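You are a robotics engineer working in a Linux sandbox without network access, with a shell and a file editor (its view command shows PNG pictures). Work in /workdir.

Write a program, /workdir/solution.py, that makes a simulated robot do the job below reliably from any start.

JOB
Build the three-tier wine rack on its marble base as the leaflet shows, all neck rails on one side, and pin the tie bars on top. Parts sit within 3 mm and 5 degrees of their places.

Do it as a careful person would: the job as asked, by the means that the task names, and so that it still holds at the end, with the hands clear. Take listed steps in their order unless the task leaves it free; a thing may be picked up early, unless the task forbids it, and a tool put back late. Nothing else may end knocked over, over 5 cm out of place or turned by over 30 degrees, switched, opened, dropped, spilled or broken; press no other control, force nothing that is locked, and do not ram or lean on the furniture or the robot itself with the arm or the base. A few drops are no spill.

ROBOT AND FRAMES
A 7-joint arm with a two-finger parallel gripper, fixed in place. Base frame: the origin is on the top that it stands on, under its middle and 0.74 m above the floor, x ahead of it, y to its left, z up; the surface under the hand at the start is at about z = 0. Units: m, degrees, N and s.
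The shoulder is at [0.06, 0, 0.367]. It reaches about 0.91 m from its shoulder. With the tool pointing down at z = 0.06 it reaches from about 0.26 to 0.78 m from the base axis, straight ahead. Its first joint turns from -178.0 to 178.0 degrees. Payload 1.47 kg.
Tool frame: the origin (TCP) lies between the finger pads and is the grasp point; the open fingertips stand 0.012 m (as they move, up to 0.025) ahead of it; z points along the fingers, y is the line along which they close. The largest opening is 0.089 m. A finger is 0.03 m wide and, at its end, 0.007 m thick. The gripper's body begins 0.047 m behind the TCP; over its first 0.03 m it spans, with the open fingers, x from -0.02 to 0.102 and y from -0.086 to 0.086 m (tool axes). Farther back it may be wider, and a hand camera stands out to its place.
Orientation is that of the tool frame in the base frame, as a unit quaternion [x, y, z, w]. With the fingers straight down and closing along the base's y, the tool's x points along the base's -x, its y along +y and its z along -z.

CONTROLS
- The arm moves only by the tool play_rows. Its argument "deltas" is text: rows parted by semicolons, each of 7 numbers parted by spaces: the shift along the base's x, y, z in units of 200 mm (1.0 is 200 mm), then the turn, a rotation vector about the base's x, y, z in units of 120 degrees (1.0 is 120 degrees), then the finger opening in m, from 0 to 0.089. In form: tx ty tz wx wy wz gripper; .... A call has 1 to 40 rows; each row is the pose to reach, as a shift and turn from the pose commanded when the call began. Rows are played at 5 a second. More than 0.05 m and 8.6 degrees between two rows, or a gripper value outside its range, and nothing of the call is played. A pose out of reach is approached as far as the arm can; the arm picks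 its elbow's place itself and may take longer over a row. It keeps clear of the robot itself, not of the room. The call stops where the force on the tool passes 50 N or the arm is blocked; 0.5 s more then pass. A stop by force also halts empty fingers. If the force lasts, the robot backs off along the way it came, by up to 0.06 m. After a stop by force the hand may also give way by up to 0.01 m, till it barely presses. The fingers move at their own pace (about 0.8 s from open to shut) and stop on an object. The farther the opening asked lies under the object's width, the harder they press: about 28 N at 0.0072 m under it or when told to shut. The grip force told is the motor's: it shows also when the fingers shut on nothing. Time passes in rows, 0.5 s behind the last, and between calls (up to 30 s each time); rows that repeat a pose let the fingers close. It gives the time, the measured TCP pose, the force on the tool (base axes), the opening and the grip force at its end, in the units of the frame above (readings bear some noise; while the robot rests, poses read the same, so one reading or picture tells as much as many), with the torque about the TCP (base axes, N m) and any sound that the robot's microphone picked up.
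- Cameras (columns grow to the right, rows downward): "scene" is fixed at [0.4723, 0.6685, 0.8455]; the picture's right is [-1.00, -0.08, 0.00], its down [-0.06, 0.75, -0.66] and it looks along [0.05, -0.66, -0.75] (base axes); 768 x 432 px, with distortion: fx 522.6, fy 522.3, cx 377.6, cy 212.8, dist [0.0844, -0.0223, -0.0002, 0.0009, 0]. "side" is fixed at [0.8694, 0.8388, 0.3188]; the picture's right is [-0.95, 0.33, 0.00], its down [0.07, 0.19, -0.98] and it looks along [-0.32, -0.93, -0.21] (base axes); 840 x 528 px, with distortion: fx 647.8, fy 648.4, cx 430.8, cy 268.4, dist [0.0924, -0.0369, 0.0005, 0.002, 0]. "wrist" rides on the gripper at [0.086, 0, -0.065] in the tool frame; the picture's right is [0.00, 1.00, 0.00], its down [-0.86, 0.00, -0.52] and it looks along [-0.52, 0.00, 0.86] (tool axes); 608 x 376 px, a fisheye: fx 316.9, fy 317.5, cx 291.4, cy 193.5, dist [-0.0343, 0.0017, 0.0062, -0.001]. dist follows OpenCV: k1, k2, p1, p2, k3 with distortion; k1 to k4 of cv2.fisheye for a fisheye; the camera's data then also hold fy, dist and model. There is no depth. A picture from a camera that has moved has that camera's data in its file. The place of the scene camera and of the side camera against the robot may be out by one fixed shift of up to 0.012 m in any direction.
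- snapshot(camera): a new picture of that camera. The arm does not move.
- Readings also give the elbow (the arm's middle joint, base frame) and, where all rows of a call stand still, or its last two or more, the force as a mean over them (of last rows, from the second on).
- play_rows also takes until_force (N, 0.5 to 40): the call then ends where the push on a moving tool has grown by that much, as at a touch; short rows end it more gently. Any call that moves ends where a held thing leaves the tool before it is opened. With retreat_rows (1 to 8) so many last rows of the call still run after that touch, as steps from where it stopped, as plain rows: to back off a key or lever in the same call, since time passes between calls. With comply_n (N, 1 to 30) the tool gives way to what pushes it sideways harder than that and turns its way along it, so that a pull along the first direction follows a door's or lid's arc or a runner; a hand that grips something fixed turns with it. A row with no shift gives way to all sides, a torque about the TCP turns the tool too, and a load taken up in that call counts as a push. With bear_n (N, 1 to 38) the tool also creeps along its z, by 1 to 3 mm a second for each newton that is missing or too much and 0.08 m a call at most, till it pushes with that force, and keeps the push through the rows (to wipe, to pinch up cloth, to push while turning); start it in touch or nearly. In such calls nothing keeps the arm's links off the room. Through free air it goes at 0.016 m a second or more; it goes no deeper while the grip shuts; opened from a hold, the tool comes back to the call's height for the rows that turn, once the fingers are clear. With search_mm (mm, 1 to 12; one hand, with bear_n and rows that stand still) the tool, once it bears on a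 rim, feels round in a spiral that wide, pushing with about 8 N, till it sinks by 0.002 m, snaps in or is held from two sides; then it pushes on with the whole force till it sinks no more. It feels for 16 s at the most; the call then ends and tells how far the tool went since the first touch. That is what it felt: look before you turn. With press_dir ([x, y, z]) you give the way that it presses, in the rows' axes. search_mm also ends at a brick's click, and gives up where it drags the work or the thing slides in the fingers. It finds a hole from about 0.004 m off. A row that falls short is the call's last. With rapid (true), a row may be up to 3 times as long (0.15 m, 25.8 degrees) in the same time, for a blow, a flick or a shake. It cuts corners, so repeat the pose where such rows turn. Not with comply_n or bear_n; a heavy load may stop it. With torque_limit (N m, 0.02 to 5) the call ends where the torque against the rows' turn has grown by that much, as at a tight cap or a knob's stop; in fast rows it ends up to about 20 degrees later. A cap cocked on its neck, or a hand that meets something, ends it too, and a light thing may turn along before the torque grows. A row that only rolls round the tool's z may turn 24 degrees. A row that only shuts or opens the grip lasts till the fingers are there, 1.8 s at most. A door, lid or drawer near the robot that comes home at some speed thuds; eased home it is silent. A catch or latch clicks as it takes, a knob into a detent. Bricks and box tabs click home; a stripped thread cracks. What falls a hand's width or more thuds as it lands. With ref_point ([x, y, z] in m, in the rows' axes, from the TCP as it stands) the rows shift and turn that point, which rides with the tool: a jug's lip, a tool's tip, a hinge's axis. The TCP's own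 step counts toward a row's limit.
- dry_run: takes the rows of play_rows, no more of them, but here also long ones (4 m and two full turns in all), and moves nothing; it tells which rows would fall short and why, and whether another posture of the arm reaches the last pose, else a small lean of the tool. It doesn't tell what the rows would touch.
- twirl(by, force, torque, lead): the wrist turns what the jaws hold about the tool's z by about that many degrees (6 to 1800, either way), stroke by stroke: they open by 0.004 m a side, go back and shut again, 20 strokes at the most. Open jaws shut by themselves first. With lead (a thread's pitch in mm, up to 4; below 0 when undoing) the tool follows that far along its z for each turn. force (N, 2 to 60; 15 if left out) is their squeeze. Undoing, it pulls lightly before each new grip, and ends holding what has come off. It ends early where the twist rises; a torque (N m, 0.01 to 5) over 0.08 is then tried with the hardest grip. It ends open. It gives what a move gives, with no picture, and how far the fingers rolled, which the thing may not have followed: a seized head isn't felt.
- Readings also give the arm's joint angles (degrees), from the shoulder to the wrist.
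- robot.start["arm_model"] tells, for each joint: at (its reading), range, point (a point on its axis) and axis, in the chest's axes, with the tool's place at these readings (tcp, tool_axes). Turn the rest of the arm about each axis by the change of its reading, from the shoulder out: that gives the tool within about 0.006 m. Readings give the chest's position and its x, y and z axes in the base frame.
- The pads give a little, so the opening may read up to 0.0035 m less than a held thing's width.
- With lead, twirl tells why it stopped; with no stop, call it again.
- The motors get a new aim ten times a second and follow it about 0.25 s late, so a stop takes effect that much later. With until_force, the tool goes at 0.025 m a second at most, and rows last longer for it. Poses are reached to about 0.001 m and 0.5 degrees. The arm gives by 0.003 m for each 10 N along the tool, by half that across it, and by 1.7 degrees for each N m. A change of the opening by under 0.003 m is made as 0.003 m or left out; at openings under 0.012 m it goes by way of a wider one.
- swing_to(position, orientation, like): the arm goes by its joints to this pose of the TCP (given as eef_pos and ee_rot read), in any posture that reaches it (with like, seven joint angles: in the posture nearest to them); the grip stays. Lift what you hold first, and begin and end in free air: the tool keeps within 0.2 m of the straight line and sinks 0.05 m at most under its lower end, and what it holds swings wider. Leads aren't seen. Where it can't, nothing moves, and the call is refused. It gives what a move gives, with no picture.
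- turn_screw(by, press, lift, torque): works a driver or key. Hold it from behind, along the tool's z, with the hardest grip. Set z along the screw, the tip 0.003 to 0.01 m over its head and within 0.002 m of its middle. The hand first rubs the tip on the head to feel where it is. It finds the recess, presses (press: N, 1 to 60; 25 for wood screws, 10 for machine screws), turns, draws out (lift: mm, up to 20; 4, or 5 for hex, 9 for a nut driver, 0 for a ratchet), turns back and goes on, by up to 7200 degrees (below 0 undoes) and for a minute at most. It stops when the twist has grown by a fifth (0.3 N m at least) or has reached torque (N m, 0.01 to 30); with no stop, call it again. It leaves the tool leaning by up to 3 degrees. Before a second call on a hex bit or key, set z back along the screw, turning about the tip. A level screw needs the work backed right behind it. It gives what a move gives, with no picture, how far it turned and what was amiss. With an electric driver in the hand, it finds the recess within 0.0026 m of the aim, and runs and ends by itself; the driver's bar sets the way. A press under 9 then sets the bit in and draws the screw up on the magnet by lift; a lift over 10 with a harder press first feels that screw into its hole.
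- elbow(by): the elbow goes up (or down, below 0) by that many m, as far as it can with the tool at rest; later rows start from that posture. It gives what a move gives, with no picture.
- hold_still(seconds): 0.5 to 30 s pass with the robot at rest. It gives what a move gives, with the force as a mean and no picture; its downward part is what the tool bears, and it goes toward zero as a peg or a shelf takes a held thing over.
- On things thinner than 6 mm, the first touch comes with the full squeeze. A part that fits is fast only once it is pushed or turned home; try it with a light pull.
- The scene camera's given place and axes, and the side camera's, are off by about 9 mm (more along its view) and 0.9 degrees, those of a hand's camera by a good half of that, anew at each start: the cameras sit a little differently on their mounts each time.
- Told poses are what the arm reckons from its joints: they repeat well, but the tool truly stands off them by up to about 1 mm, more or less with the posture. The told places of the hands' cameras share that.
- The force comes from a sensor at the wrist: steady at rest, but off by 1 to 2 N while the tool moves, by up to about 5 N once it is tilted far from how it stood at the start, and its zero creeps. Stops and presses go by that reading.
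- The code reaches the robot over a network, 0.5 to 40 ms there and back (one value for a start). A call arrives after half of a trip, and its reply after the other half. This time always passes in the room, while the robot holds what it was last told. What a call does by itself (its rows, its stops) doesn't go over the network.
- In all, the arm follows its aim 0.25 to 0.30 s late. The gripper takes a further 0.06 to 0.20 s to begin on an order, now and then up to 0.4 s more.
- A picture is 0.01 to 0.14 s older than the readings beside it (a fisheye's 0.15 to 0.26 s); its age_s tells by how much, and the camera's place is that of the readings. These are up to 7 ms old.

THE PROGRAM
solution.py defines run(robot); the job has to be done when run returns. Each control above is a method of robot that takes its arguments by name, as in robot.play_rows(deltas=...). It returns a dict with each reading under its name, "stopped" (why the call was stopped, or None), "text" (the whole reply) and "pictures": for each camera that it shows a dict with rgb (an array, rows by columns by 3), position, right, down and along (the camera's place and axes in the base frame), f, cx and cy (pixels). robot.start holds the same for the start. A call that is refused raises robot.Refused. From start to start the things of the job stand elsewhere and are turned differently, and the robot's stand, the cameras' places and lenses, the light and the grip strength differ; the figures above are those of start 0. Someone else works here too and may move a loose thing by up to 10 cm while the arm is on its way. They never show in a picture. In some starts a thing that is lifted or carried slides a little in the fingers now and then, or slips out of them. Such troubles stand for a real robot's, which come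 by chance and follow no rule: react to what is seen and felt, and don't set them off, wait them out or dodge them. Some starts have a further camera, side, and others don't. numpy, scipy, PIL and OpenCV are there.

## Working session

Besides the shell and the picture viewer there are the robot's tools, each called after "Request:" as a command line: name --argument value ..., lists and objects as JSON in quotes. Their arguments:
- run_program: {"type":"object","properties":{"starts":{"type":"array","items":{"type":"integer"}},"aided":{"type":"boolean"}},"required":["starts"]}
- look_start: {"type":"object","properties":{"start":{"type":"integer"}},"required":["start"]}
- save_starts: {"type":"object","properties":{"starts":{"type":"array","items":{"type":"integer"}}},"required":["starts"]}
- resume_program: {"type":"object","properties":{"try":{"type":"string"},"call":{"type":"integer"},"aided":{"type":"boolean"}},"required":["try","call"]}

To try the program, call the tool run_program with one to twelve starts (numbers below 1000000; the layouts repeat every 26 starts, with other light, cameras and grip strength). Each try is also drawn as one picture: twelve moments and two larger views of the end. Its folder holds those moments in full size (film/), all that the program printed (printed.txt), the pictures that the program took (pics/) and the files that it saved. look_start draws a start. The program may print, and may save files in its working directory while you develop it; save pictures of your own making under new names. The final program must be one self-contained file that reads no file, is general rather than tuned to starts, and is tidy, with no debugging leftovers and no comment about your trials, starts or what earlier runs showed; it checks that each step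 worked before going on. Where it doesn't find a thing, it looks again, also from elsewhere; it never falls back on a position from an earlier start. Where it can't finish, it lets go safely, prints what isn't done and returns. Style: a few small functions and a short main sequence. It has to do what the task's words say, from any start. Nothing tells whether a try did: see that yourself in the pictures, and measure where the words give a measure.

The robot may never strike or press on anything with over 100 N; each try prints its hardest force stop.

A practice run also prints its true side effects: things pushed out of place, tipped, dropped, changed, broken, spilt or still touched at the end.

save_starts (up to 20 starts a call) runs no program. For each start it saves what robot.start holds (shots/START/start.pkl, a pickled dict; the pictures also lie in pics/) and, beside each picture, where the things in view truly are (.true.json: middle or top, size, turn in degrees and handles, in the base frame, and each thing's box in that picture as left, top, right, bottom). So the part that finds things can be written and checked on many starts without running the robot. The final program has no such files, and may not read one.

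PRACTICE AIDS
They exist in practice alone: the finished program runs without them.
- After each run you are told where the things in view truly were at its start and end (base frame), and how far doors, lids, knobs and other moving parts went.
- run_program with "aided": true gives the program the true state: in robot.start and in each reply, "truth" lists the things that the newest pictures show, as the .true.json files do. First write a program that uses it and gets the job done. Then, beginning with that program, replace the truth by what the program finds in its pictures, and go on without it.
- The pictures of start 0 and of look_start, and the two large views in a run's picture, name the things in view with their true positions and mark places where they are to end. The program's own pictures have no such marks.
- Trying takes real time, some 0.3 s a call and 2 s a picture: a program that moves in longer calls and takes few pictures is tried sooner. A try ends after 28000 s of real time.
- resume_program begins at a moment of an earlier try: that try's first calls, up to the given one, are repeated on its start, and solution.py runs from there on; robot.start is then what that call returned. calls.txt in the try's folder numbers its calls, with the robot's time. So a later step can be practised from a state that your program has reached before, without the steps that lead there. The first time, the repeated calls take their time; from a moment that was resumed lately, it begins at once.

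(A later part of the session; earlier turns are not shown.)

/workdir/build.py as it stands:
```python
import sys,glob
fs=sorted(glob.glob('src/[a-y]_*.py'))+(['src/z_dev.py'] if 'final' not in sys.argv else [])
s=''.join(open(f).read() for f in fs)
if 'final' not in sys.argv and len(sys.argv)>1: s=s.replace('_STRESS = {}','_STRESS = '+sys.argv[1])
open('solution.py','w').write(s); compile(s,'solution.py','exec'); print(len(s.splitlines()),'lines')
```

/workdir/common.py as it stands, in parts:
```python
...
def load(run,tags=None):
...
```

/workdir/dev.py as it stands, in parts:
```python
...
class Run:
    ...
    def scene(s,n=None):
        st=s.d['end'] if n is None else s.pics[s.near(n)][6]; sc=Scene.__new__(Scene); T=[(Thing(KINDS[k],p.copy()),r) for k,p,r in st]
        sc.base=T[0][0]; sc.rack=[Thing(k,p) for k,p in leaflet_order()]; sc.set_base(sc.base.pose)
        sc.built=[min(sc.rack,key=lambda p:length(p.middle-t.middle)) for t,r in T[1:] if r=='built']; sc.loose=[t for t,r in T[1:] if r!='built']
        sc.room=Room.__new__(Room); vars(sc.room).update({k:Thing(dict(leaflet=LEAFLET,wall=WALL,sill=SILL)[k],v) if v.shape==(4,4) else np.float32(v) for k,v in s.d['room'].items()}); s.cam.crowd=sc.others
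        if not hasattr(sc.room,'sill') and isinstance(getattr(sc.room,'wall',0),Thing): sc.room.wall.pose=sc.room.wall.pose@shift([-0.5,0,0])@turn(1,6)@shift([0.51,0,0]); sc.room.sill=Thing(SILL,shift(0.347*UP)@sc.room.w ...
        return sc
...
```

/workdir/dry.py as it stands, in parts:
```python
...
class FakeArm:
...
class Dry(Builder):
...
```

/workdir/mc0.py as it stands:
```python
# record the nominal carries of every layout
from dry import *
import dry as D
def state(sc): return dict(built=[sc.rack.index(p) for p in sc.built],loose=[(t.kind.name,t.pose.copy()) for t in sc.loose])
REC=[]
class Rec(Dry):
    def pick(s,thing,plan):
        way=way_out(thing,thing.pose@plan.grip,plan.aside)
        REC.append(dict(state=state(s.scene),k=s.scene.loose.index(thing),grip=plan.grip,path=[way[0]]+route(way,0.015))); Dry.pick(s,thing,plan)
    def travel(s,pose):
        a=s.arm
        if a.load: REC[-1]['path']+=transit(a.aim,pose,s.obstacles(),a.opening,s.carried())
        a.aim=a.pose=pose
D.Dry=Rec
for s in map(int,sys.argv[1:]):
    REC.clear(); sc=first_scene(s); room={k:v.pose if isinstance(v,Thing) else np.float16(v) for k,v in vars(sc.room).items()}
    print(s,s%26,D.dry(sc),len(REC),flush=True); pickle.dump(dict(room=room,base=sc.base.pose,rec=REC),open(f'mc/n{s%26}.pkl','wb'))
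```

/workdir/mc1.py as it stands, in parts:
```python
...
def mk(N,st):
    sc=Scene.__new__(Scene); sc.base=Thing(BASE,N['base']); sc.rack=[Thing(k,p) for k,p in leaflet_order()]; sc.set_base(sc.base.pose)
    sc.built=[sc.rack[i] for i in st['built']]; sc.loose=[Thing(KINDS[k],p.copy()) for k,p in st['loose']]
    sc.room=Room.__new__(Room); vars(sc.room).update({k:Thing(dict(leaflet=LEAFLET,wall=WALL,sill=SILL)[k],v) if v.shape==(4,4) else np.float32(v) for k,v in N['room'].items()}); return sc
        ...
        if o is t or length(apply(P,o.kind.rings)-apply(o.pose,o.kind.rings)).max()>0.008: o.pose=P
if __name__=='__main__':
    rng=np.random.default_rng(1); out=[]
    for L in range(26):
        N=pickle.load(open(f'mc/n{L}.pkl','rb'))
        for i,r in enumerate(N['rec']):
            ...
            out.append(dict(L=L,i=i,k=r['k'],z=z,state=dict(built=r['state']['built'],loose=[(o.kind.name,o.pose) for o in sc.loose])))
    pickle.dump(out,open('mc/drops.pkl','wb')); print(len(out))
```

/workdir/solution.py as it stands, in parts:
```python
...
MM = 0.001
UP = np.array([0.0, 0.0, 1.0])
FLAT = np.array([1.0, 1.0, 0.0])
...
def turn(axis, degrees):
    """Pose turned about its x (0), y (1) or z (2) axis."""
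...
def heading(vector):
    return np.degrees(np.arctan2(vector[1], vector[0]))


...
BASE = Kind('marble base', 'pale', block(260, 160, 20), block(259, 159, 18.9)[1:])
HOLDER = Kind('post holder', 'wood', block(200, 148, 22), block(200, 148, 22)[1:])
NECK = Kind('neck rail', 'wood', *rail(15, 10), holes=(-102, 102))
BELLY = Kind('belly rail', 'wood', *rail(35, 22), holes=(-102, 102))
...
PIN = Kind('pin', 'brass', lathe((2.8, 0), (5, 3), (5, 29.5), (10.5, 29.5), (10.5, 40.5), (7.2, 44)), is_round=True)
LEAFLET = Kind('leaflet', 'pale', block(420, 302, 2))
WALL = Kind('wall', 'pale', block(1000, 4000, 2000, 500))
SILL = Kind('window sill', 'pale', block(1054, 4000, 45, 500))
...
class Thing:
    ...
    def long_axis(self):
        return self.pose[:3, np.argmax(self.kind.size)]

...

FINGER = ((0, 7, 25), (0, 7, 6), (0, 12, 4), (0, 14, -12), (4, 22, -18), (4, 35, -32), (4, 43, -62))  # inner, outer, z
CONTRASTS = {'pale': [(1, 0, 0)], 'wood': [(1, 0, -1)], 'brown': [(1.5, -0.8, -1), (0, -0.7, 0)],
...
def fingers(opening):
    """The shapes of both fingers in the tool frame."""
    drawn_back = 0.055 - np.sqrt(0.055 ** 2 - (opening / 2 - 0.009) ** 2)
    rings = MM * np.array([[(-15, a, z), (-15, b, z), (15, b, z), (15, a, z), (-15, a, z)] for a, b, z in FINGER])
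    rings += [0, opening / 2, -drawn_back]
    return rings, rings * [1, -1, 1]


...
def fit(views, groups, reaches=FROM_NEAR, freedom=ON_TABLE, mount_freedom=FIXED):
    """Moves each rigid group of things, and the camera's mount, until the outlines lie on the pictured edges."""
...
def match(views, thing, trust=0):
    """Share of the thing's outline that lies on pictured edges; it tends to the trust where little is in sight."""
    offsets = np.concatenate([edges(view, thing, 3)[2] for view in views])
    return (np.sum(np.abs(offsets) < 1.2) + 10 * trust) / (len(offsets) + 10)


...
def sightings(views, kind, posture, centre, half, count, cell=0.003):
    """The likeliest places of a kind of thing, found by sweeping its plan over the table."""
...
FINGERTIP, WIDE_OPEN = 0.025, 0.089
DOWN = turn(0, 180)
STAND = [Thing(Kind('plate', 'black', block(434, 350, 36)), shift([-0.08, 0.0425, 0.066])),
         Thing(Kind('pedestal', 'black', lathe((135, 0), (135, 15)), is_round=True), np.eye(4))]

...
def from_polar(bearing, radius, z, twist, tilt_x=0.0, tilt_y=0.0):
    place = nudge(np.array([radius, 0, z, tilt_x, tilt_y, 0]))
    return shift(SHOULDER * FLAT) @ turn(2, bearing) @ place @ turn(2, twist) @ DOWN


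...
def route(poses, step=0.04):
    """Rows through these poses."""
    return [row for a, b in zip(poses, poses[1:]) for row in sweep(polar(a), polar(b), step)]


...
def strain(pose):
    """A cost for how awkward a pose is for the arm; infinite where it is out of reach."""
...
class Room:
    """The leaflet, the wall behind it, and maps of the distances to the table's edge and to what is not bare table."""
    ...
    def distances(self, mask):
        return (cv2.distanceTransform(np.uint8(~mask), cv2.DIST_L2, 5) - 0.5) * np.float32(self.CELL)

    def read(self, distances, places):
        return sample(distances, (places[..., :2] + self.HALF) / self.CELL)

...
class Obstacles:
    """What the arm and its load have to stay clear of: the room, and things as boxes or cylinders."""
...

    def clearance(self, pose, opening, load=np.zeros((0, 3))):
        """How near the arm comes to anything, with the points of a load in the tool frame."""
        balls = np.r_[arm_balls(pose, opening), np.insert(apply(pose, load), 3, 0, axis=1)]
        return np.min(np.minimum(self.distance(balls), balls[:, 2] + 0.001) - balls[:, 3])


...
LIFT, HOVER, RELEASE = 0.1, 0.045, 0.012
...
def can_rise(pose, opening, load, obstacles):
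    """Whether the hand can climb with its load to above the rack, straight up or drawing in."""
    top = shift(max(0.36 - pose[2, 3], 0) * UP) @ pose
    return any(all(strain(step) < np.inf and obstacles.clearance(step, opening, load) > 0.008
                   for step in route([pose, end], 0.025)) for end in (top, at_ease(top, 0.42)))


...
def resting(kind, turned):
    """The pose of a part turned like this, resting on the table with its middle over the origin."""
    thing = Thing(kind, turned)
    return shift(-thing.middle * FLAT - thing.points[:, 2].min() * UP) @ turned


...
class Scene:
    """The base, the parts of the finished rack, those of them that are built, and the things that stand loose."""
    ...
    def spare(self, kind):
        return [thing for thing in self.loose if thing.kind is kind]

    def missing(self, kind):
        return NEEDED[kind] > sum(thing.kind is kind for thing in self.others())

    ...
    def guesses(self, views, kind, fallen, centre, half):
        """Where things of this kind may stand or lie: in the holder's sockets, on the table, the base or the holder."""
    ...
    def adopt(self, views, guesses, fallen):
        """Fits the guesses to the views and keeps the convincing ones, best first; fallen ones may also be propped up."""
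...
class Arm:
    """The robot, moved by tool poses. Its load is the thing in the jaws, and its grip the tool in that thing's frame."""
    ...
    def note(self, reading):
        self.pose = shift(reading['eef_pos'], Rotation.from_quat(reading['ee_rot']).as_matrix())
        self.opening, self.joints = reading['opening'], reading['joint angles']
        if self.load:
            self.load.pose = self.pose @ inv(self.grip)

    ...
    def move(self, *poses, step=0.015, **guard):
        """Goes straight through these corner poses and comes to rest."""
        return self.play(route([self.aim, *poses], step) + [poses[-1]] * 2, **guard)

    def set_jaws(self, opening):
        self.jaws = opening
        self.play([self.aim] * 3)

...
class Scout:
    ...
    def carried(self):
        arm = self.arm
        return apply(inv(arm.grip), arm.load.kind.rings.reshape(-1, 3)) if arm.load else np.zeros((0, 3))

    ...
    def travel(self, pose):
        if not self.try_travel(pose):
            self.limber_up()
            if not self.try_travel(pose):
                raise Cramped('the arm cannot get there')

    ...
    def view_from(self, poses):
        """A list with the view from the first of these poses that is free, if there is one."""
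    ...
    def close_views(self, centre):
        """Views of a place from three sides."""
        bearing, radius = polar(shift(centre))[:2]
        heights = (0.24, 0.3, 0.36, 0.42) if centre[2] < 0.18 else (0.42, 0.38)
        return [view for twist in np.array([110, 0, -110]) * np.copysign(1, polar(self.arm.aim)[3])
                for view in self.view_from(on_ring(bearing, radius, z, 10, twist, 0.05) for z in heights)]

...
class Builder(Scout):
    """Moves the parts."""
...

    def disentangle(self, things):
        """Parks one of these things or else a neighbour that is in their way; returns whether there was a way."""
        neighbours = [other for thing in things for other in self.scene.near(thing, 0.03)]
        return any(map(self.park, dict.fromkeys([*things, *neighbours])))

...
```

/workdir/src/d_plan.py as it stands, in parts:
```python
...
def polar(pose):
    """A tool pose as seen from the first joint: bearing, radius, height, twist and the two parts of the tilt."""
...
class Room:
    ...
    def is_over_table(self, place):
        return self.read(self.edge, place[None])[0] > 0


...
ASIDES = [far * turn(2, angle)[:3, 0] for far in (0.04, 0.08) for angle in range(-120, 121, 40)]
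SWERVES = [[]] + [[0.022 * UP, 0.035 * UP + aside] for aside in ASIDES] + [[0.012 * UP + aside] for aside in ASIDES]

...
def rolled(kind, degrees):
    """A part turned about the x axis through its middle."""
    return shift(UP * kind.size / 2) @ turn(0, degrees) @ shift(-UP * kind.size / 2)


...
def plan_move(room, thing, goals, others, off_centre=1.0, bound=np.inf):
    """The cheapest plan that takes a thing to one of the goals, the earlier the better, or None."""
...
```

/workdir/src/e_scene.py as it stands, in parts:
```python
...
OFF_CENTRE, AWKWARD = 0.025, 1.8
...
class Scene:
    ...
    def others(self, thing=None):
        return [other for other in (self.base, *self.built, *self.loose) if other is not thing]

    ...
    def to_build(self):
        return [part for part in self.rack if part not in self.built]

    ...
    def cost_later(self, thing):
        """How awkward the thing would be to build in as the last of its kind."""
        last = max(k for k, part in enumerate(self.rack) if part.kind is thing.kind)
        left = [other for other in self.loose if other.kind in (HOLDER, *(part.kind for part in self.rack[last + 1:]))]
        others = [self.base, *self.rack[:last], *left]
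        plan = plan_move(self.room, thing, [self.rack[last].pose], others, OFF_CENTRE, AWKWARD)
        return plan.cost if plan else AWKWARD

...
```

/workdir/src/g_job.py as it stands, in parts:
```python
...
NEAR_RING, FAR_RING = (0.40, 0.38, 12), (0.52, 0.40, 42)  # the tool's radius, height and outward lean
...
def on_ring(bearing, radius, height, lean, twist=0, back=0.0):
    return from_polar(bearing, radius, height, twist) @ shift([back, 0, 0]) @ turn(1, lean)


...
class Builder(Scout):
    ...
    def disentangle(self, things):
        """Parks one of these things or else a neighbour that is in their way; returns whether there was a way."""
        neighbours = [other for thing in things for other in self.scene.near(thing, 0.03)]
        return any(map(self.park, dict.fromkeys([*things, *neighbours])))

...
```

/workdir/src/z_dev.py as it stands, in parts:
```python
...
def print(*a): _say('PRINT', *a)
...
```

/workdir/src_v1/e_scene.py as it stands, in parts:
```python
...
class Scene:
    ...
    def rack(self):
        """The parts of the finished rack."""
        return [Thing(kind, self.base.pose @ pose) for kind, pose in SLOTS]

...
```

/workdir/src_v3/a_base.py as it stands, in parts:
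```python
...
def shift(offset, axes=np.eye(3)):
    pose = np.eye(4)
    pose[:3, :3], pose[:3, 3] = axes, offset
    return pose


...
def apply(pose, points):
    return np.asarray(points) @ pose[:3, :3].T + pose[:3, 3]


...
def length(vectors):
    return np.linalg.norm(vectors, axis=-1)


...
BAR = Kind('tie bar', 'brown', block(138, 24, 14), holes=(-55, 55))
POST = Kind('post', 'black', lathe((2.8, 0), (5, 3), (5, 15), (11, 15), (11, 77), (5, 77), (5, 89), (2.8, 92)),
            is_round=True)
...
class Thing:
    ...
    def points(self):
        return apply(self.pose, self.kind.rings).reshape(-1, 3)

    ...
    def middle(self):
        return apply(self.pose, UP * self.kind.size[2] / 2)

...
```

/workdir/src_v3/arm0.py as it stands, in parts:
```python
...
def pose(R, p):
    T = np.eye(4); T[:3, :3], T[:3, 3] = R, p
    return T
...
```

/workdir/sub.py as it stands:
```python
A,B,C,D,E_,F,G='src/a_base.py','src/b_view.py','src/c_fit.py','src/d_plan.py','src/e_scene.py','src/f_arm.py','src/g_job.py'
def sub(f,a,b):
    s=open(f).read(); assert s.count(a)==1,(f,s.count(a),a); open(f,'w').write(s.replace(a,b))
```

```bash
cd /workdir; cat > mc2.py <<'E'
from mc1 import *
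from dry import Dry,FakeArm
DR=pickle.load(open('mc/drops.pkl','rb')); NS={L:pickle.load(open(f'mc/n{L}.pkl','rb')) for L in range(26)}
def case(n):
    c=DR[n]; N=NS[c['L']]; sc=mk(N,c['state']); old=N['rec'][c['i']]['state']['loose']
    moved=[t for t,(k,p) in zip(sc.loose,old) if length(t.middle-Thing(t.kind,p).middle)>0.008 or t.pose[2,2]<0.98]
    for t in moved:
        if t.kind in(BAR,POST) and t.pose[2,2]<-0.8: t.pose=t.pose@rolled(t.kind,180)
    return sc,moved
def desc(sc,t): return '%s up%.1f z%d b(%d %d) r%.2f'%(t.kind.name[:5],t.pose[2,2],t.points[:,2].min()*1000,*apply(inv(sc.base.pose),t.middle)[:2]*1000,polar(shift(t.middle))[1])
def attempt(n):
    sc,moved=case(n); t0=time.time()
    if not moved: return 'same'
    d='; '.join(desc(sc,t) for t in moved)
    if any(not sc.room.is_over_table(t.middle) for t in moved): return 'OFF '+d
    a=FakeArm(); a.aim=a.pose=on_ring(0,*NEAR_RING); b=Dry(a); b.scene=sc; b.out=[]
    try:
        for _ in range(6):
            bad=[t for t in sorted(moved,key=lambda t:-t.middle[2]) if sc.cost_later(t)>=AWKWARD]
            if not bad or not b.disentangle(bad): break
        def later(t):
            p=next(p for p in sc.to_build() if p.kind is t.kind)
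            return plan_move(sc.room,t,[p.pose],list({*sc.others(t),*sc.rack[:sc.rack.index(p)]}),OFF_CENTRE)
        bad=[t for t in bad if not later(t)]
    except Setback as e: return 'FAIL %s %s'%(e,d)
    return ('FAIL '+'; '.join(desc(sc,t) for t in bad) if bad else 'ok '+d)+' built%d moves%d %ds'%(len(sc.built),sum('(' in o for o in b.out),time.time()-t0)
if __name__=='__main__':
    for n in eval(sys.argv[1]): print(n,DR[n]['state']['loose'][DR[n]['k']][0][:3],attempt(n),flush=True)
E
sed -i 's/plan.aside/plan.swerve/' dry.py mc0.py; export OMP_NUM_THREADS=1 OPENBLAS_NUM_THREADS=1; (python3 mc2.py "range(0,560,2)" > mc/r0.txt 2>&1 &) ; (python3 mc2.py "range(1,560,2)" > mc/r1.txt 2>&1 &); sleep 570; cat mc/r0.txt mc/r1.txt | grep -v same | sort -n | cut -c1-130
```

```text
0 nec FAIL neck  up-1.0 z0 b(18 109) r0.36 built0 moves1 29s
1 bel ok belly up-1.0 z0 b(18 -113) r0.50; pin up0.2 z0 b(-82 -165) r0.49 built1 moves4 26s
2 pos ok post up0.5 z21 b(-80 -4) r0.35 built2 moves1 2s
3 pos ok post up0.0 z0 b(-107 -134) r0.45 built3 moves2 15s
6 nec ok neck  up0.0 z19 b(33 -21) r0.44 built6 moves3 12s
9 pos FAIL post up0.0 z0 b(-144 -15) r0.32 built9 moves0 10s
10 pos FAIL post up0.0 z0 b(-89 -98) r0.42 built10 moves1 27s
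11 pos ok post up-0.0 z0 b(179 -41) r0.57 built11 moves2 17s
12 nec ok neck  up0.0 z0 b(304 39) r0.65 built12 moves3 14s
13 bel ok belly up-0.0 z0 b(-38 -170) r0.51 built13 moves2 3s
14 tie FAIL tie b up0.0 z0 b(-138 -16) r0.33 built14 moves0 55s
15 tie ok tie b up1.0 z0 b(-266 30) r0.24 built15 moves0 0s
16 pin FAIL pin up0.2 z20 b(6 29) r0.39 built16 moves0 10s
18 pin FAIL pin up0.2 z0 b(6 115) r0.34 built18 moves0 10s
19 pin FAIL pin up0.2 z20 b(9 14) r0.40 built19 moves0 10s
20 nec ok neck  up0.0 z19 b(-53 26) r0.52 built0 moves3 14s
21 bel ok belly up1.0 z0 b(-78 99) r0.58 built1 moves1 0s
24 pos ok post up-0.0 z0 b(92 278) r0.60; pin up0.2 z0 b(87 318) r0.64 built2 moves3 24s
28 nec ok neck  up1.0 z19 b(63 9) r0.41 built6 moves1 0s
31 pos ok post up-0.0 z22 b(303 69) r0.32 built9 moves2 18s
33 pos ok post up1.0 z6 b(350 44) r0.29 built11 moves0 0s
35 bel ok belly up1.0 z0 b(175 205) r0.50 built13 moves0 0s
37 tie ok tie b up1.0 z263 b(114 -11) r0.36 built15 moves0 0s
40 pin ok pin up0.2 z0 b(180 86) r0.39 built18 moves2 29s
44 bel ok belly up1.0 z21 b(-41 -38) r0.57 built2 moves1 0s
45 tie ok tie b up1.0 z0 b(208 221) r0.21 built2 moves0 0s
47 pos ok post up-0.0 z0 b(-144 -137) r0.71 built3 moves1 12s
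48 pos ok post up0.0 z0 b(56 102) r0.40; pin up0.2 z0 b(77 141) r0.36 built4 moves3 24s
54 pos FAIL post up0.0 z19 b(38 0) r0.49 built10 moves0 8s
55 pos ok post up0.0 z22 b(44 207) r0.34 built11 moves1 2s
56 nec ok neck  up0.3 z0 b(25 -171) r0.64 built12 moves2 16s
57 bel ok belly up1.0 z0 b(-242 299) r0.58 built13 moves0 0s
59 tie ok tie b up1.0 z0 b(151 154) r0.30 built15 moves0 0s
61 pin FAIL pin up0.2 z0 b(110 116) r0.35 built17 moves0 13s
62 pin ok pin up1.0 z0 b(89 130) r0.36 built18 moves0 2s
64 nec ok neck  up0.0 z0 b(-30 225) r0.54 built0 moves3 16s
65 bel ok belly up1.0 z0 b(217 322) r0.72 built1 moves0 0s
66 tie ok tie b up1.0 z0 b(321 -43) r0.53 built2 moves0 0s
68 pos ok post up-0.0 z0 b(-169 -11) r0.29 built3 moves2 13s
69 pos ok post up0.0 z0 b(181 57) r0.48 built4 moves2 13s
70 pos ok post up1.0 z13 b(236 -334) r0.38 built5 moves0 0s
71 nec FAIL there is no clear way neck  up-1.0 z0 b(7 153) r0.48
72 bel ok belly up1.0 z0 b(238 226) r0.65 built7 moves0 0s
76 pos ok post up0.0 z22 b(196 -284) r0.34 built11 moves1 2s
77 nec FAIL there is no clear way neck  up0.0 z0 b(-34 189) r0.50
78 bel ok belly up1.0 z0 b(140 5) r0.41 built13 moves0 0s
79 tie ok tie b up1.0 z0 b(233 -19) r0.47 built14 moves0 0s
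82 pin ok pin up0.2 z277 b(-98 -16) r0.29 built17 moves2 23s
83 pin ok pin up0.2 z0 b(246 -71) r0.45 built18 moves1 8s
85 nec ok neck  up1.0 z19 b(2 9) r0.48 built0 moves1 1s
86 bel ok belly up0.8 z0 b(-100 -194) r0.70 built1 moves1 6s
87 nec ok neck  up0.3 z9 b(-365 284) r0.50; pin up0.2 z0 b(-394 277) r0.53; pin up0.0 z0 b(-383 350) r0.49 built2 moves4 26s
89 pos ok post up-0.0 z0 b(-137 125) r0.42; pin up0.2 z0 b(-178 84) r0.48 built2 moves2 10s
90 pos ok post up-0.0 z0 b(-193 43) r0.52 built3 moves2 18s
91 pos ok post up0.0 z0 b(-115 269) r0.30 built4 moves1 2s
92 pos ok post up1.0 z59 b(101 -56) r0.54 built5 moves0 1s
93 nec ok neck  up0.6 z34 b(-13 31) r0.46 built6 moves2 3s
95 pos ok post up-0.0 z0 b(-187 157) r0.43 built8 moves1 2s
96 pos ok post up-0.0 z22 b(-297 273) r0.44 built9 moves1 3s
98 pos ok post up0.0 z0 b(93 190) r0.29 built11 moves2 17s
99 nec ok neck  up1.0 z21 b(-312 289) r0.45 built12 moves0 0s
100 bel ok belly up1.0 z0 b(-338 435) r0.43 built13 moves0 0s
101 tie ok tie b up1.0 z0 b(-36 157) r0.35 built14 moves1 1s
102 tie ok tie b up1.0 z0 b(-60 272) r0.26 built15 moves0 0s
103 pin ok pin up0.2 z0 b(-64 166) r0.35 built16 moves2 18s
104 pin ok pin up0.2 z0 b(-159 109) r0.45 built17 moves2 20s
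105 pin ok pin up1.0 z0 b(66 126) r0.36 built18 moves0 3s
106 pin ok pin up0.2 z0 b(-119 419) r0.22 built19 moves1 7s
107 nec ok neck  up1.0 z19 b(-23 53) r0.54 built0 moves1 0s
108 bel ok belly up0.0 z19 b(-23 -17) r0.50 built1 moves2 12s
109 nec ok neck  up1.0 z0 b(171 199) r0.54 built2 moves0 0s
110 bel ok belly up1.0 z0 b(-169 -69) r0.61 built2 moves0 0s
113 pos ok post up0.9 z16 b(164 170) r0.51 built3 moves0 0s
114 pos ok post up-0.0 z22 b(231 51) r0.38 built4 moves2 14s
115 pos ok post up1.0 z59 b(101 -55) r0.38 built5 moves0 0s
116 nec ok neck  up1.0 z0 b(91 -134) r0.34; pin up0.2 z0 b(142 -123) r0.30 built6 moves2 31s
117 bel ok belly up0.0 z0 b(73 -133) r0.36; pin up-0.2 z0 b(106 -151) r0.32 built7 moves4 39s
118 pos FAIL post up0.3 z0 b(138 89) r0.46 built8 moves0 18s
121 pos ok post up1.0 z14 b(324 162) r0.46 built11 moves0 0s
122 nec ok neck  up1.0 z0 b(212 238) r0.56 built12 moves0 0s
125 tie ok tie b up1.0 z0 b(-28 167) r0.62 built15 moves1 4s
126 pin ok pin up0.2 z0 b(430 132) r0.42 built16 moves1 11s
127 pin ok pin up0.2 z0 b(-20 -107) r0.46 built17 moves1 10s
128 pin FAIL pin up0.2 z0 b(64 150) r0.55 built18 moves0 15s
130 nec ok neck  up1.0 z19 b(21 -73) r0.53 built0 moves1 0s
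131 bel ok belly up1.0 z0 b(36 -114) r0.56 built1 moves1 4s
132 pos ok post up-0.0 z0 b(-83 137) r0.46 built2 moves2 14s
133 pos ok post up0.4 z21 b(-46 -33) r0.54 built3 moves2 12s
135 pos ok post up-0.0 z0 b(106 110) r0.33; pin up0.2 z0 b(127 146) r0.29 built5 moves2 15s
136 nec ok neck  up0.0 z0 b(72 -122) r0.55 built6 moves2 10s
137 bel ok belly up0.0 z0 b(72 -151) r0.58 built7 moves2 9s
138 pos ok post up0.0 z0 b(-108 128) r0.49 built8 moves1 10s
139 pos FAIL post up-0.0 z0 b(-299 -99) r0.78 built9 moves0 6s
141 pos ok post up0.0 z22 b(33 212) r0.32 built11 moves2 12s
143 bel ok belly up0.0 z0 b(71 -129) r0.56 built13 moves2 3s
145 tie ok tie b up1.0 z0 b(-37 229) r0.38 built15 moves0 0s
147 pin ok pin up0.6 z1 b(-36 196) r0.39 built16 moves1 9s
149 pin FAIL pin up-0.5 z1 b(96 162) r0.30 built18 moves0 12s
151 nec ok neck  up1.0 z19 b(92 34) r0.45 built0 moves1 0s
153 tie ok tie b up1.0 z0 b(35 -196) r0.53 built2 moves0 0s
155 pos ok post up0.0 z0 b(-39 174) r0.29 built2 moves1 3s
157 pos ok post up0.0 z0 b(22 -176) r0.51 built4 moves2 19s
159 nec ok neck  up0.0 z19 b(65 -4) r0.44 built6 moves2 4s
161 pos ok post up0.2 z0 b(-164 -57) r0.30 built8 moves1 10s
165 nec ok neck  up0.0 z0 b(74 137) r0.41 built12 moves3 28s
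171 pin ok pin up0.2 z0 b(-127 -148) r0.39 built18 moves2 22s
177 pos ok post up0.0 z22 b(-94 209) r0.32 built3 moves2 19s
185 pos ok post up-0.0 z0 b(65 -169) r0.58 built11 moves1 3s
187 bel FAIL belly up1.0 z19 b(-127 24) r0.47 built13 moves0 20s
189 tie ok tie b up1.0 z0 b(85 176) r0.24 built15 moves0 0s
191 pin ok pin up0.2 z22 b(-100 240) r0.31 built17 moves2 20s
193 pin FAIL pin up0.2 z0 b(15 398) r0.14 built19 moves0 11s
195 bel ok belly up0.0 z0 b(-55 -167) r0.62 built1 moves3 13s
203 nec ok neck  up1.0 z0 b(109 -112) r0.46 built6 moves0 0s
207 pos ok post up-0.0 z22 b(93 233) r0.37 built10 moves1 3s
```

```bash
cd /workdir; sleep 575; wc -l mc/r0.txt mc/r1.txt | tail -1
```

```text
  394 total
```

```bash
cd /workdir; sleep 575; wc -l mc/r0.txt mc/r1.txt | tail -1
```

```text
  548 total
```

```bash
cd /workdir; for i in $(seq 56); do pgrep -f mc2.py >/dev/null || break; sleep 10; done; wc -l mc/r0.txt mc/r1.txt | tail -1; cat mc/r0.txt mc/r1.txt | awk '{c[$2]++; if($3=="FAIL"||$3=="OFF")f[$2]++} END{for(k in c)print k,c[k],f[k]}'; cat mc/r0.txt mc/r1.txt | grep -E "FAIL|OFF" | sort -n | awk '$1>149' | sed 's/ FAIL//; s/ [0-9]*s$//' | cut -d' ' -f1,3- | paste - - 
```

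```text
  560 total
tie 66 6
pos 208 19
pin 103 22
nec 82 3
bel 101 3
154 tie b up0.0 z0 b(-186 68) r0.19 built2 moves0	172 pin up0.2 z0 b(35 -103) r0.47 built19 moves0
178 post up-0.0 z0 b(-30 97) r0.36 built4 moves0	187 belly up1.0 z19 b(-127 24) r0.47 built13 moves0
192 pin up0.2 z0 b(-202 -83) r0.61 built18 moves0	193 pin up0.2 z0 b(15 398) r0.14 built19 moves0
200 post up-0.0 z19 b(-104 29) r0.58 built3 moves0	210 belly up-0.3 z0 b(-40 -111) r0.58 built13 moves0
213 pin up0.2 z0 b(-52 139) r0.51 built16 moves0	215 pin up-0.5 z1 b(141 24) r0.35 built18 moves0
228 post up-0.0 z0 b(-27 97) r0.41 built9 moves0	229 post up-0.0 z0 b(96 92) r0.33 built10 moves1
260 pin up0.2 z0 b(28 -111) r0.44 built19 moves0	265 there is no clear way post up-0.0 z0 b(-162 -78) r0.34
272 there is no clear way post up0.0 z0 b(-171 -86) r0.34	278 tie b up1.0 z0 b(153 -20) r0.58 built15 moves0
298 tie b up0.0 z0 b(-42 -215) r0.58 built14 moves0	299 tie b up1.0 z0 b(-162 71) r0.34 built15 moves0
308 post up0.0 z0 b(-105 -99) r0.43 built2 moves2	317 OFF post up0.0 z0 b(645 -137) r1.08
323 pin up0.2 z0 b(51 -92) r0.53 built17 moves0	334 there is no clear way belly up0.5 z0 b(-120 -125) r0.57
366 pin up0.2 z0 b(-15 109) r0.55 built17 moves0	368 pin up0.2 z0 b(151 -75) r0.31 built19 moves0
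379 post up-0.0 z0 b(154 288) r0.09 built8 moves0	387 pin up0.2 z0 b(-49 169) r0.28 built16 moves0
389 pin up0.2 z0 b(8 162) r0.25 built18 moves0	393 post up-0.0 z0 b(-163 -19) r0.75 built2 moves0
400 post up0.2 z0 b(-165 -37) r0.76 built9 moves0	406 tie b up1.0 z0 b(151 34) r0.46 built15 moves0
410 pin up-1.0 z-1 b(203 -39) r0.48 built19 moves0	440 post up-0.0 z20 b(-36 16) r0.42 built8 moves0
450 pin up-1.0 z-1 b(91 91) r0.51 built18 moves0	472 pin up0.2 z0 b(103 102) r0.37 built18 moves0
487 post up-0.0 z0 b(448 -178) r0.85 built11 moves0	518 pin up0.2 z0 b(78 107) r0.51 built19 moves0
524 post up0.7 z20 b(-85 85) r0.40 built4 moves0	536 pin up0.2 z0 b(-79 98) r0.39 built16 moves0
```

```bash
cd /workdir; cat > t19.py <<'E'
from dev import *
r=Run(264); sc=r.scene(222); st=r.pics[r.near(222)][6]
for t in sc.loose: print(t.kind.name,np.round(t.middle,3),round(t.pose[2,2],2),round(heading(t.long_axis)),end=' | ')
import subprocess; subprocess.run(['python3','build.py','final'])
open('solution.py','a').write('''
STATE=%r
MOUNT=%r
ROOM=%r
def run(robot):
    K={k.name:k for k in (BASE,HOLDER,NECK,BELLY,BAR,POST,PIN)}
    arm=Arm(robot); arm.camera.mount=np.array(MOUNT); b=Builder(arm); sc=b.scene=Scene.__new__(Scene); T=[Thing(K[k],np.array(p)) for k,p in STATE]
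    sc.base,sc.built,sc.loose=T[0],[],T[1:]; sc.room=Room.__new__(Room); sc.room.leaflet,sc.room.wall,sc.room.sill=[Thing(k,np.array(p)) for k,p in zip((LEAFLET,WALL,SILL),ROOM)]
    ims=[]
    def see(t):
        az,r=polar(shift(t.middle))[:2]; v=b.view_from(on_ring(az,r,z,10,tw,0.03) for z in (0.15,0.2,0.25,0.32) for tw in (0,60,-60))
        old=t.middle; post=resting(t.kind,turn(2,-heading(t.long_axis))@t.pose)
        f=sightings(v,t.kind,post,t.middle,0.16,4)
        for x in f: sc.loose.remove(t); fit(v,[[x]]); sc.loose.append(t)
        x=max(f,key=lambda x:match(v,x)-length(x.middle-old)); print('  seen',t.kind.name,np.round((x.middle-old)*1000,1),'turn %%d'%%(heading(x.long_axis)-heading(t.long_axis)),'m %%.2f'%%match(v,x)); t.pose=x.pose
    def drag(t,ang,far,wide,force=3):
        d=turn(2,heading(t.long_axis)+ang)[:3,0]; P=t.points; top=P[P[:,2]>P[:,2].max()-0.0003].mean(0)
        tw=(heading(d)+(0 if wide else 90)-polar(shift(top))[0]+90)%%180-90
        start=top-d*(0.012 if wide else 0.004)*(t.kind.is_round and ang%%180!=0); az,r=polar(shift(start))[:2]; pose=from_polar(az,r,top[2]+0.0243,tw)
        ob=Obstacles(sc.room,sc.others(t)); c=min(ob.clearance(shift(d*far*k)@pose,0) for k in (0,.5,1))
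        print('DRAG',t.kind.name,ang,np.round(d*far*1000),'wide',wide,'clear %%.3f'%%c)
        if c<0.004: return
        b.travel(shift(0.06*UP)@pose); arm.set_jaws(0); arm.move(shift(0.008*UP)@pose)
        ok=arm.move(shift(-0.005*UP)@pose,step=0.001,until_force=force); r=robot.hold_still(seconds=0.5); print('  touch',ok,np.round((arm.pose-pose)[:3,3]*1000,1),r['contact_force'])
        arm.move(shift(d*far)@arm.aim,step=0.003,bear_n=6,press_dir=[0,0,-1]); r=robot.hold_still(seconds=0.5); print('  end',np.round((arm.pose-pose)[:3,3]*1000,1),r['contact_force'])
        arm.aim=arm.pose; arm.move(shift(0.06*UP)@arm.aim); arm.aim=arm.pose; see(t)
    near=lambda k,p:min(sc.spare(k),key=lambda t:length(t.middle-p))
    post,pin=near(POST,[.452,.042,0]),near(PIN,[.559,.018,0])
    away=lambda t:90 if turn(2,heading(t.long_axis)+90)[:3,0]@(t.middle-sc.base.middle)>0 else -90
    along=lambda t:0 if t.long_axis@(t.middle-sc.base.middle)>0 else 180
    rail=min((t for t in sc.spare(NECK)+sc.spare(BELLY) if t.middle[2]<0.03),key=lambda t:length(t.middle))
    bar=max(sc.spare(BAR),key=lambda t:length(t.middle-sc.base.middle))
    for t,a,far,wide in ((pin,away,0.04,1),(pin,along,0.04,1),(pin,away,0.02,0),(post,away,0.02,0),(post,away,0.04,1),(post,along,0.03,1),(rail,along,0.04,1),(rail,away,0.02,0),(bar,away,0.03,0)):
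        try: drag(t,a(t),far,wide)
        except Exception as e: print('ERR',repr(e))
'''%([(k,p.tolist()) for k,p,_ in st],r.cam.mount.tolist(),[x.pose.tolist() for x in (sc.room.leaflet,sc.room.wall,sc.room.sill)]))
E
python3 t19.py; sed -n 216,220p runs/016_start264/calls.txt | cut -c1-100
```

```text
1328 lines
post holder [ 0.4   -0.174  0.011] 1.0 42 | neck rail [ 0.563 -0.29   0.02 ] 1.0 60 | belly rail [ 0.25 -0.33  0.02] 1.0 165 | tie bar [0.384 0.082 0.007] 1.0 137 | tie bar [0.266 0.016 0.007] 1.0 48 | post [ 0.342 -0.226  0.053] 1.0 0 | post [ 0.377 -0.264  0.053] 1.0 0 | post [ 0.38  -0.191  0.053] 1.0 0 | pin [ 0.465 -0.307  0.022] 1.0 0 | pin [ 0.213 -0.156  0.022] 1.0 0 | pin [ 0.491 -0.26   0.022] 1.0 0 | post [0.452 0.042 0.011] 0.0 70 | pin [0.559 0.018 0.009] 0.21 89 | 216 467.6 s snapshot
217 472.0 s play_rows
218 472.0 s snapshot
219 494.5 s play_rows
220 496.4 s play_rows
```

Request:
resume_program --try "016_start264" --call 217

```text
start 264: the program ran to its end; ended at 539 s after 40 calls; force stops 0; side effects: none; picture: runs/017_start264/film.png
truly, at the start (base frame, m): marble base middle [0.51, 0.198, 0.018], turned 124.0 degrees; neck rail middle [0.723, 0.29, 0.02], turned -145.0 degrees; belly rail middle [0.782, 0.27, 0.02], turned -140.0 degrees; rack post middle [0.457, -0.12, 0.053], turned -138.0 degrees; rack post middle [0.419, -0.155, 0.053], turned -138.0 degrees; rack post middle [0.38, -0.19, 0.053], turned -138.0 degrees; rack post middle [0.342, -0.225, 0.053], turned -138.0 degrees; neck rail middle [0.707, 0.412, 0.02], turned 15.0 degrees; belly rail middle [0.87, 0.149, 0.02], turned -138.0 degrees; rack post middle [0.492, -0.159, 0.053], turned -138.0 degrees; rack post middle [0.454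, -0.194, 0.053], turned -138.0 degrees; rack post middle [0.415, -0.229, 0.053], turned -138.0 degrees; rack post middle [0.377, -0.264, 0.053], turned -138.0 degrees; neck rail middle [0.849, 0.252, 0.02], turned 34.0 degrees; belly rail middle [0.653, -0.11, 0.02], turned -22.0 degrees; tie bar middle [0.385, 0.082, 0.007], turned -43.0 degrees
truly, at the end (base frame, m): marble base middle [0.51, 0.198, 0.018], turned 124.0 degrees; neck rail middle [0.465, 0.167, 0.142], turned 124.0 degrees; belly rail middle [0.556, 0.229, 0.04], turned 124.0 degrees; rack post middle [0.523, 0.083, 0.091], turned -131.0 degrees; rack post middle [0.499, 0.315, 0.091], turned -101.0 degrees; rack post middle [0.38, -0.19, 0.053], turned -138.0 degrees; rack post middle [0.342, -0.225, 0.053], turned -138.0 degrees; neck rail middle [0.464, 0.167, 0.04], turned -56.0 degrees; belly rail middle [0.212, -0.32, 0.02], turned -16.0 degrees; rack post middle [0.614, 0.145, 0.091], turned -116.0 degrees; rack post middle [0.408, 0.251, 0.091], turned -101.0 degrees; rack post middle [0.452, 0.043, 0.011], turned 160.0 degrees; rack post middle [0.377, -0.264, 0.053], turned -138.0 degrees; neck rail middle [0.563, -0.289, 0.02], turned 60.0 degrees; belly rail middle [0.556, 0.229, 0.142], turned -56.0 degrees; tie bar middle [0.383, 0.083, 0.007], turned -44.0 degrees
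DRAG pin -90 [40. -0.  0.] wide 1 clear -0.020
DRAG pin 180 [ -0. -40.   0.] wide 1 clear -0.019
DRAG pin -90 [20. -0.  0.] wide 0 clear -0.019
DRAG post 90 [-19.   7.   0.] wide 0 clear -0.019
DRAG post 90 [-38.  13.   0.] wide 1 clear -0.004
DRAG post 180 [-10. -28.   0.] wide 1 clear -0.019
DRAG belly rail 0 [-39.  10.   0.] wide 1 clear 0.044
  touch False [0.2 0.2 0.2] [0.0, -0.2, 0.1]
  end [-38.2   8.9   0.2] [1.4, -1.2, 4.3]
  seen belly rail [-38.6   6.5   0. ] turn -3 m 0.35
DRAG belly rail 90 [ -6. -19.   0.] wide 0 clear 0.064
  touch False [-0.3  0.4  0.1] [0.2, 0.1, 0.0]
  end [ -6.8 -21.2   1.1] [-0.8, -1.3, 6.3]
  seen belly rail [-0.6 -1.8 -0. ] turn 0 m 0.26
DRAG tie bar 90 [-22.  20.   0.] wide 0 clear 0.022
  touch False [-0.  -0.2 -0. ] [0.3, -0.2, 0.3]
  end [-21.1  19.4  -0. ] [1.7, -0.3, 3.5]
ERR Cramped('out of reach, approached as far as the arm can')
```

```bash
cd /workdir; cat > e.py <<'E'
from sub import *
sub(B,"FINGER = ((0, 7, 25), (0, 7, 6), (0, 12, 4), (0, 14, -12), (4, 22, -18), (4, 35, -32), (4, 43, -62))  # inner, outer, z",
"# A finger's inner and outer face at each z of the tool frame, in mm.\nFINGER = ((0, 7, 25), (0, 7, 16), (0, 7, 6), (0, 12, 4), (0, 14, -12), (4, 22, -18), (4, 35, -32), (4, 43, -62))")
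s=open(D).read().rstrip('\n')
s+='''


def fingertip_poses(spot):
    """Poses of the shut hand with its lowest corner on a spot, from upright to leaning far over."""
    for lean, toward, twist in product((0, 0.26, 0.52, 0.78), range(0, 360, 30), range(-135, 136, 27)):
        if lean or not toward:
            pose = from_polar(*polar(shift(spot))[:3], twist, *lean * turn(2, toward)[:2, 0])
            tips = apply(pose, np.concatenate(fingers(0))).reshape(-1, 3)
            yield shift(spot - tips[tips[:, 2] < tips[:, 2].min() + MM].mean(0)) @ pose


def plan_drag(room, thing, others):
    """Both ends of a stroke that draws a thing toward the open, with the fingertips behind it or else on top; or None."""
    around, everything, points = Obstacles(room, others), Obstacles(room, [*others, thing]), thing.points
    top = points[points[:, 2] > points[:, 2].max() - 0.003].mean(0)

    def gaps(stroke):
        return np.minimum(around.distances(points + stroke + 0.004 * UP).min(1), 0.12)

    def openness(stroke):
        return gaps(stroke).mean() + gaps(stroke + 0.12 * UP).mean() - abs(polar(shift(top + stroke))[1] - 0.48) / 2

    for stroke in sorted(STROKES, key=openness, reverse=True):
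        if openness(stroke) > openness(0) and all(gaps(stroke / k).min() > min(gaps(0).min(), 0.004) - MM for k in (1, 2, 4)):
            back = -stroke / length(stroke)
            behind = top * FLAT + (np.max((points - top) @ back) + 0.02) * back + (points[:, 2].min() + 0.004) * UP
            for spot, obstacles in ((behind, everything), (top + 0.006 * back, around)):
                for start in fingertip_poses(spot):
                    end = shift(stroke) @ start
                    way = [shift(HOVER * UP) @ start, start, end, shift(HOVER * UP) @ end]
                    if strain(start) < np.inf and obstacles.clearance(start, 0) > 0.003 and all(
                            strain(step) < np.inf and around.clearance(step, 0) > 0.003 for step in route(way, 0.02)):
                        if all(can_rise(pose, 0, NO_LOAD, around) for pose in way[::3]):
                            return start, end
    return None


'''
open(D,'w').write(s)
sub(D,"load=np.zeros((0, 3))","load=NO_LOAD")
sub(G,"if arm.load else np.zeros((0, 3))","if arm.load else NO_LOAD")
sub(D,"DOWN = turn(0, 180)\n","DOWN = turn(0, 180)\nNO_LOAD = np.zeros((0, 3))\n")
sub(D,"SWERVES = [[]]","STROKES = [0.06 * turn(2, angle)[:3, 0] for angle in range(0, 360, 15)]\nSWERVES = [[]]")
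sub(G,"    def disentangle(self, things):",'''    def drag(self, thing):
        """Draws a thing that the jaws cannot get round toward the open; returns whether there was a way."""
        arm, stroke = self.arm, plan_drag(self.scene.room, thing, self.scene.others(thing))
        if stroke:
            start, end = stroke
            arm.set_jaws(0)
            self.travel(shift(HOVER * UP) @ start)
            arm.move(shift(-0.003 * UP) @ start, step=0.002, until_force=3)
            arm.move(end @ inv(start) @ arm.aim, step=0.004, bear_n=4, press_dir=[0, 0, -1])
            arm.aim = arm.pose
            arm.move(shift(HOVER * UP) @ end)
            self.scene.loose.remove(thing)
            self.search(end[:3, 3] * FLAT)
        return bool(stroke)

    def disentangle(self, things):''')
E
python3 e.py; cat > t19.py <<'E'
from dev import *
r=Run('016_start264'); sc=r.scene(222); st=r.pics[r.near(222)][6]
import subprocess; subprocess.run(['python3','build.py','final'])
open('solution.py','a').write('''
STATE=%r
MOUNT=%r
ROOM=%r
def run(robot):
    K={k.name:k for k in (BASE,HOLDER,NECK,BELLY,BAR,POST,PIN)}
    arm=Arm(robot); arm.camera.mount=np.array(MOUNT); arm.camera.table=np.array(%r); b=Builder(arm); sc=b.scene=Scene.__new__(Scene); T=[Thing(K[k],np.array(p)) for k,p in STATE]
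    sc.base,sc.built,sc.loose=T[0],[],T[1:]; sc.room=Room.__new__(Room); sc.room.leaflet,sc.room.wall,sc.room.sill=[Thing(k,np.array(p)) for k,p in zip((LEAFLET,WALL,SILL),ROOM)]
    sc.room.is_over_table=lambda p:True; sc.rack=[]; arm.camera.crowd=sc.others
    def search(c):
        v=b.close_views(c)
        for k in (POST,PIN):
            if sc.missing(k): sc.adopt(v,sc.guesses(v,k,True,c,0.2),True)
    b.search=search; note=arm.note; F=[]
    def note2(r): note(r); F.append((round(r['eef_pos'][2]*1000,1),r['contact_force']))
    arm.note=note2
    for k in (PIN,POST,PIN,POST,PIN,POST):
        try:
            t=[x for x in sc.spare(k) if not x.upright][0]
            if len(F)>0 and ROUND[0]>=2:
                old=fingertip_poses; globals()['fingertip_poses']=lambda s,o=old:(p for p in o(s) if s[2]>0.012 and p[2,2]>-0.9)
            ROUND[0]+=1
            s,e=plan_drag(sc.room,t,sc.others(t)); print(k.name,'axis %%d stroke %%d'%%(heading(t.long_axis),heading((e-s)[:3,3])),np.round(polar(s),2))
            n=len(F); b.drag(t); x=[x for x in sc.spare(k) if not x.upright][0]; d=x.middle-t.middle
            print('   moved %%d mm toward %%d turn %%d'%%(length(d)*1000,heading(d),heading(x.long_axis)-heading(t.long_axis)),[f for f in F[n:] if f[0]<60])
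        except Exception as e: print('ERR',repr(e))
ROUND=[0]
'''%([(k,p.tolist()) for k,p,_ in st],r.cam.mount.tolist(),[x.pose.tolist() for x in (sc.room.leaflet,sc.room.wall,sc.room.sill)],r.cam.table.tolist()))
E
python3 t19.py
```

```text
1381 lines
```

Request:
resume_program --try "016_start264" --call 217

```text
start 264: the program ran to its end; ended at 662 s after 76 calls; force stops 0; side effects: none; picture: runs/018_start264/film.png
truly, at the start (base frame, m): marble base middle [0.51, 0.198, 0.018], turned 124.0 degrees; neck rail middle [0.723, 0.29, 0.02], turned -145.0 degrees; belly rail middle [0.782, 0.27, 0.02], turned -140.0 degrees; rack post middle [0.457, -0.12, 0.053], turned -138.0 degrees; rack post middle [0.419, -0.155, 0.053], turned -138.0 degrees; rack post middle [0.38, -0.19, 0.053], turned -138.0 degrees; rack post middle [0.342, -0.225, 0.053], turned -138.0 degrees; neck rail middle [0.707, 0.412, 0.02], turned 15.0 degrees; belly rail middle [0.87, 0.149, 0.02], turned -138.0 degrees; rack post middle [0.492, -0.159, 0.053], turned -138.0 degrees; rack post middle [0.454, -0.194, 0.053], turned -138.0 degrees; rack post middle [0.415, -0.229, 0.053], turned -138.0 degrees; rack post middle [0.377, -0.264, 0.053], turned -138.0 degrees; neck rail middle [0.849, 0.252, 0.02], turned 34.0 degrees; belly rail middle [0.653, -0.11, 0.02], turned -22.0 degrees; tie bar middle [0.385, 0.082, 0.007], turned -43.0 degrees
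truly, at the end (base frame, m): marble base middle [0.51, 0.198, 0.018], turned 124.0 degrees; neck rail middle [0.465, 0.167, 0.142], turned 125.0 degrees; belly rail middle [0.556, 0.229, 0.04], turned 124.0 degrees; rack post middle [0.523, 0.083, 0.091], turned -131.0 degrees; rack post middle [0.499, 0.315, 0.091], turned -101.0 degrees; rack post middle [0.38, -0.19, 0.053], turned -138.0 degrees; rack post middle [0.342, -0.225, 0.053], turned -138.0 degrees; neck rail middle [0.464, 0.167, 0.04], turned -56.0 degrees; belly rail middle [0.25, -0.329, 0.02], turned -15.0 degrees; rack post middle [0.614, 0.145, 0.091], turned -116.0 degrees; rack post middle [0.408, 0.251, 0.091], turned -101.0 degrees; rack post middle [0.501, 0.0, 0.011], turned 157.0 degrees; rack post middle [0.377, -0.264, 0.053], turned -138.0 degrees; neck rail middle [0.563, -0.289, 0.02], turned 60.0 degrees; belly rail middle [0.556, 0.229, 0.142], turned -56.0 degrees; tie bar middle [0.383, 0.083, 0.007], turned -44.0 degrees
pin axis 89 stroke -59 [ 5.260e+00  5.000e-01  5.000e-02 -8.193e+01  2.600e-01 -0.000e+00]
   moved 1 mm toward -30 turn 0 [(42.0, [0.4, -0.1, -0.1])]
post axis 70 stroke -59 [ 1.4720e+01  3.9000e-01  3.0000e-02 -1.3633e+02 -1.4000e-01 -2.2000e-01]
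   moved 35 mm toward -35 turn -15 [(31.7, [0.4, -0.2, 0.0]), (27.9, [0.5, -0.1, -0.1]), (25.7, [-0.6, 2.2, 3.6])]
pin axis 89 stroke -59 [ 4.3000e+00  5.0000e-01  5.0000e-02 -1.3516e+02  5.2000e-01 -0.0000e+00]
   moved 64 mm toward -55 turn 4 [(50.5, [0.4, -0.1, -0.1]), (47.3, [0.3, 0.0, 0.6]), (40.4, [-0.6, 1.2, 4.3])]
post axis 55 stroke -45 [ 3.750e+00  4.200e-01  5.000e-02 -1.352e+02  5.200e-01 -0.000e+00]
   moved 15 mm toward -49 turn 5 [(50.9, [0.3, -0.1, 0.0]), (47.1, [0.0, -0.3, 0.4]), (33.5, [0.2, 0.1, 0.0])]
ERR TypeError('cannot unpack non-iterable NoneType object')
post axis 61 stroke -45 [ 2.0700e+00  4.3000e-01  5.0000e-02 -1.3519e+02  5.2000e-01 -0.0000e+00]
   moved 13 mm toward -45 turn 5 [(51.6, [0.6, 0.0, -0.3]), (47.8, [0.2, 0.1, -0.2]), (31.5, [0.2, -0.2, 0.0])]
```

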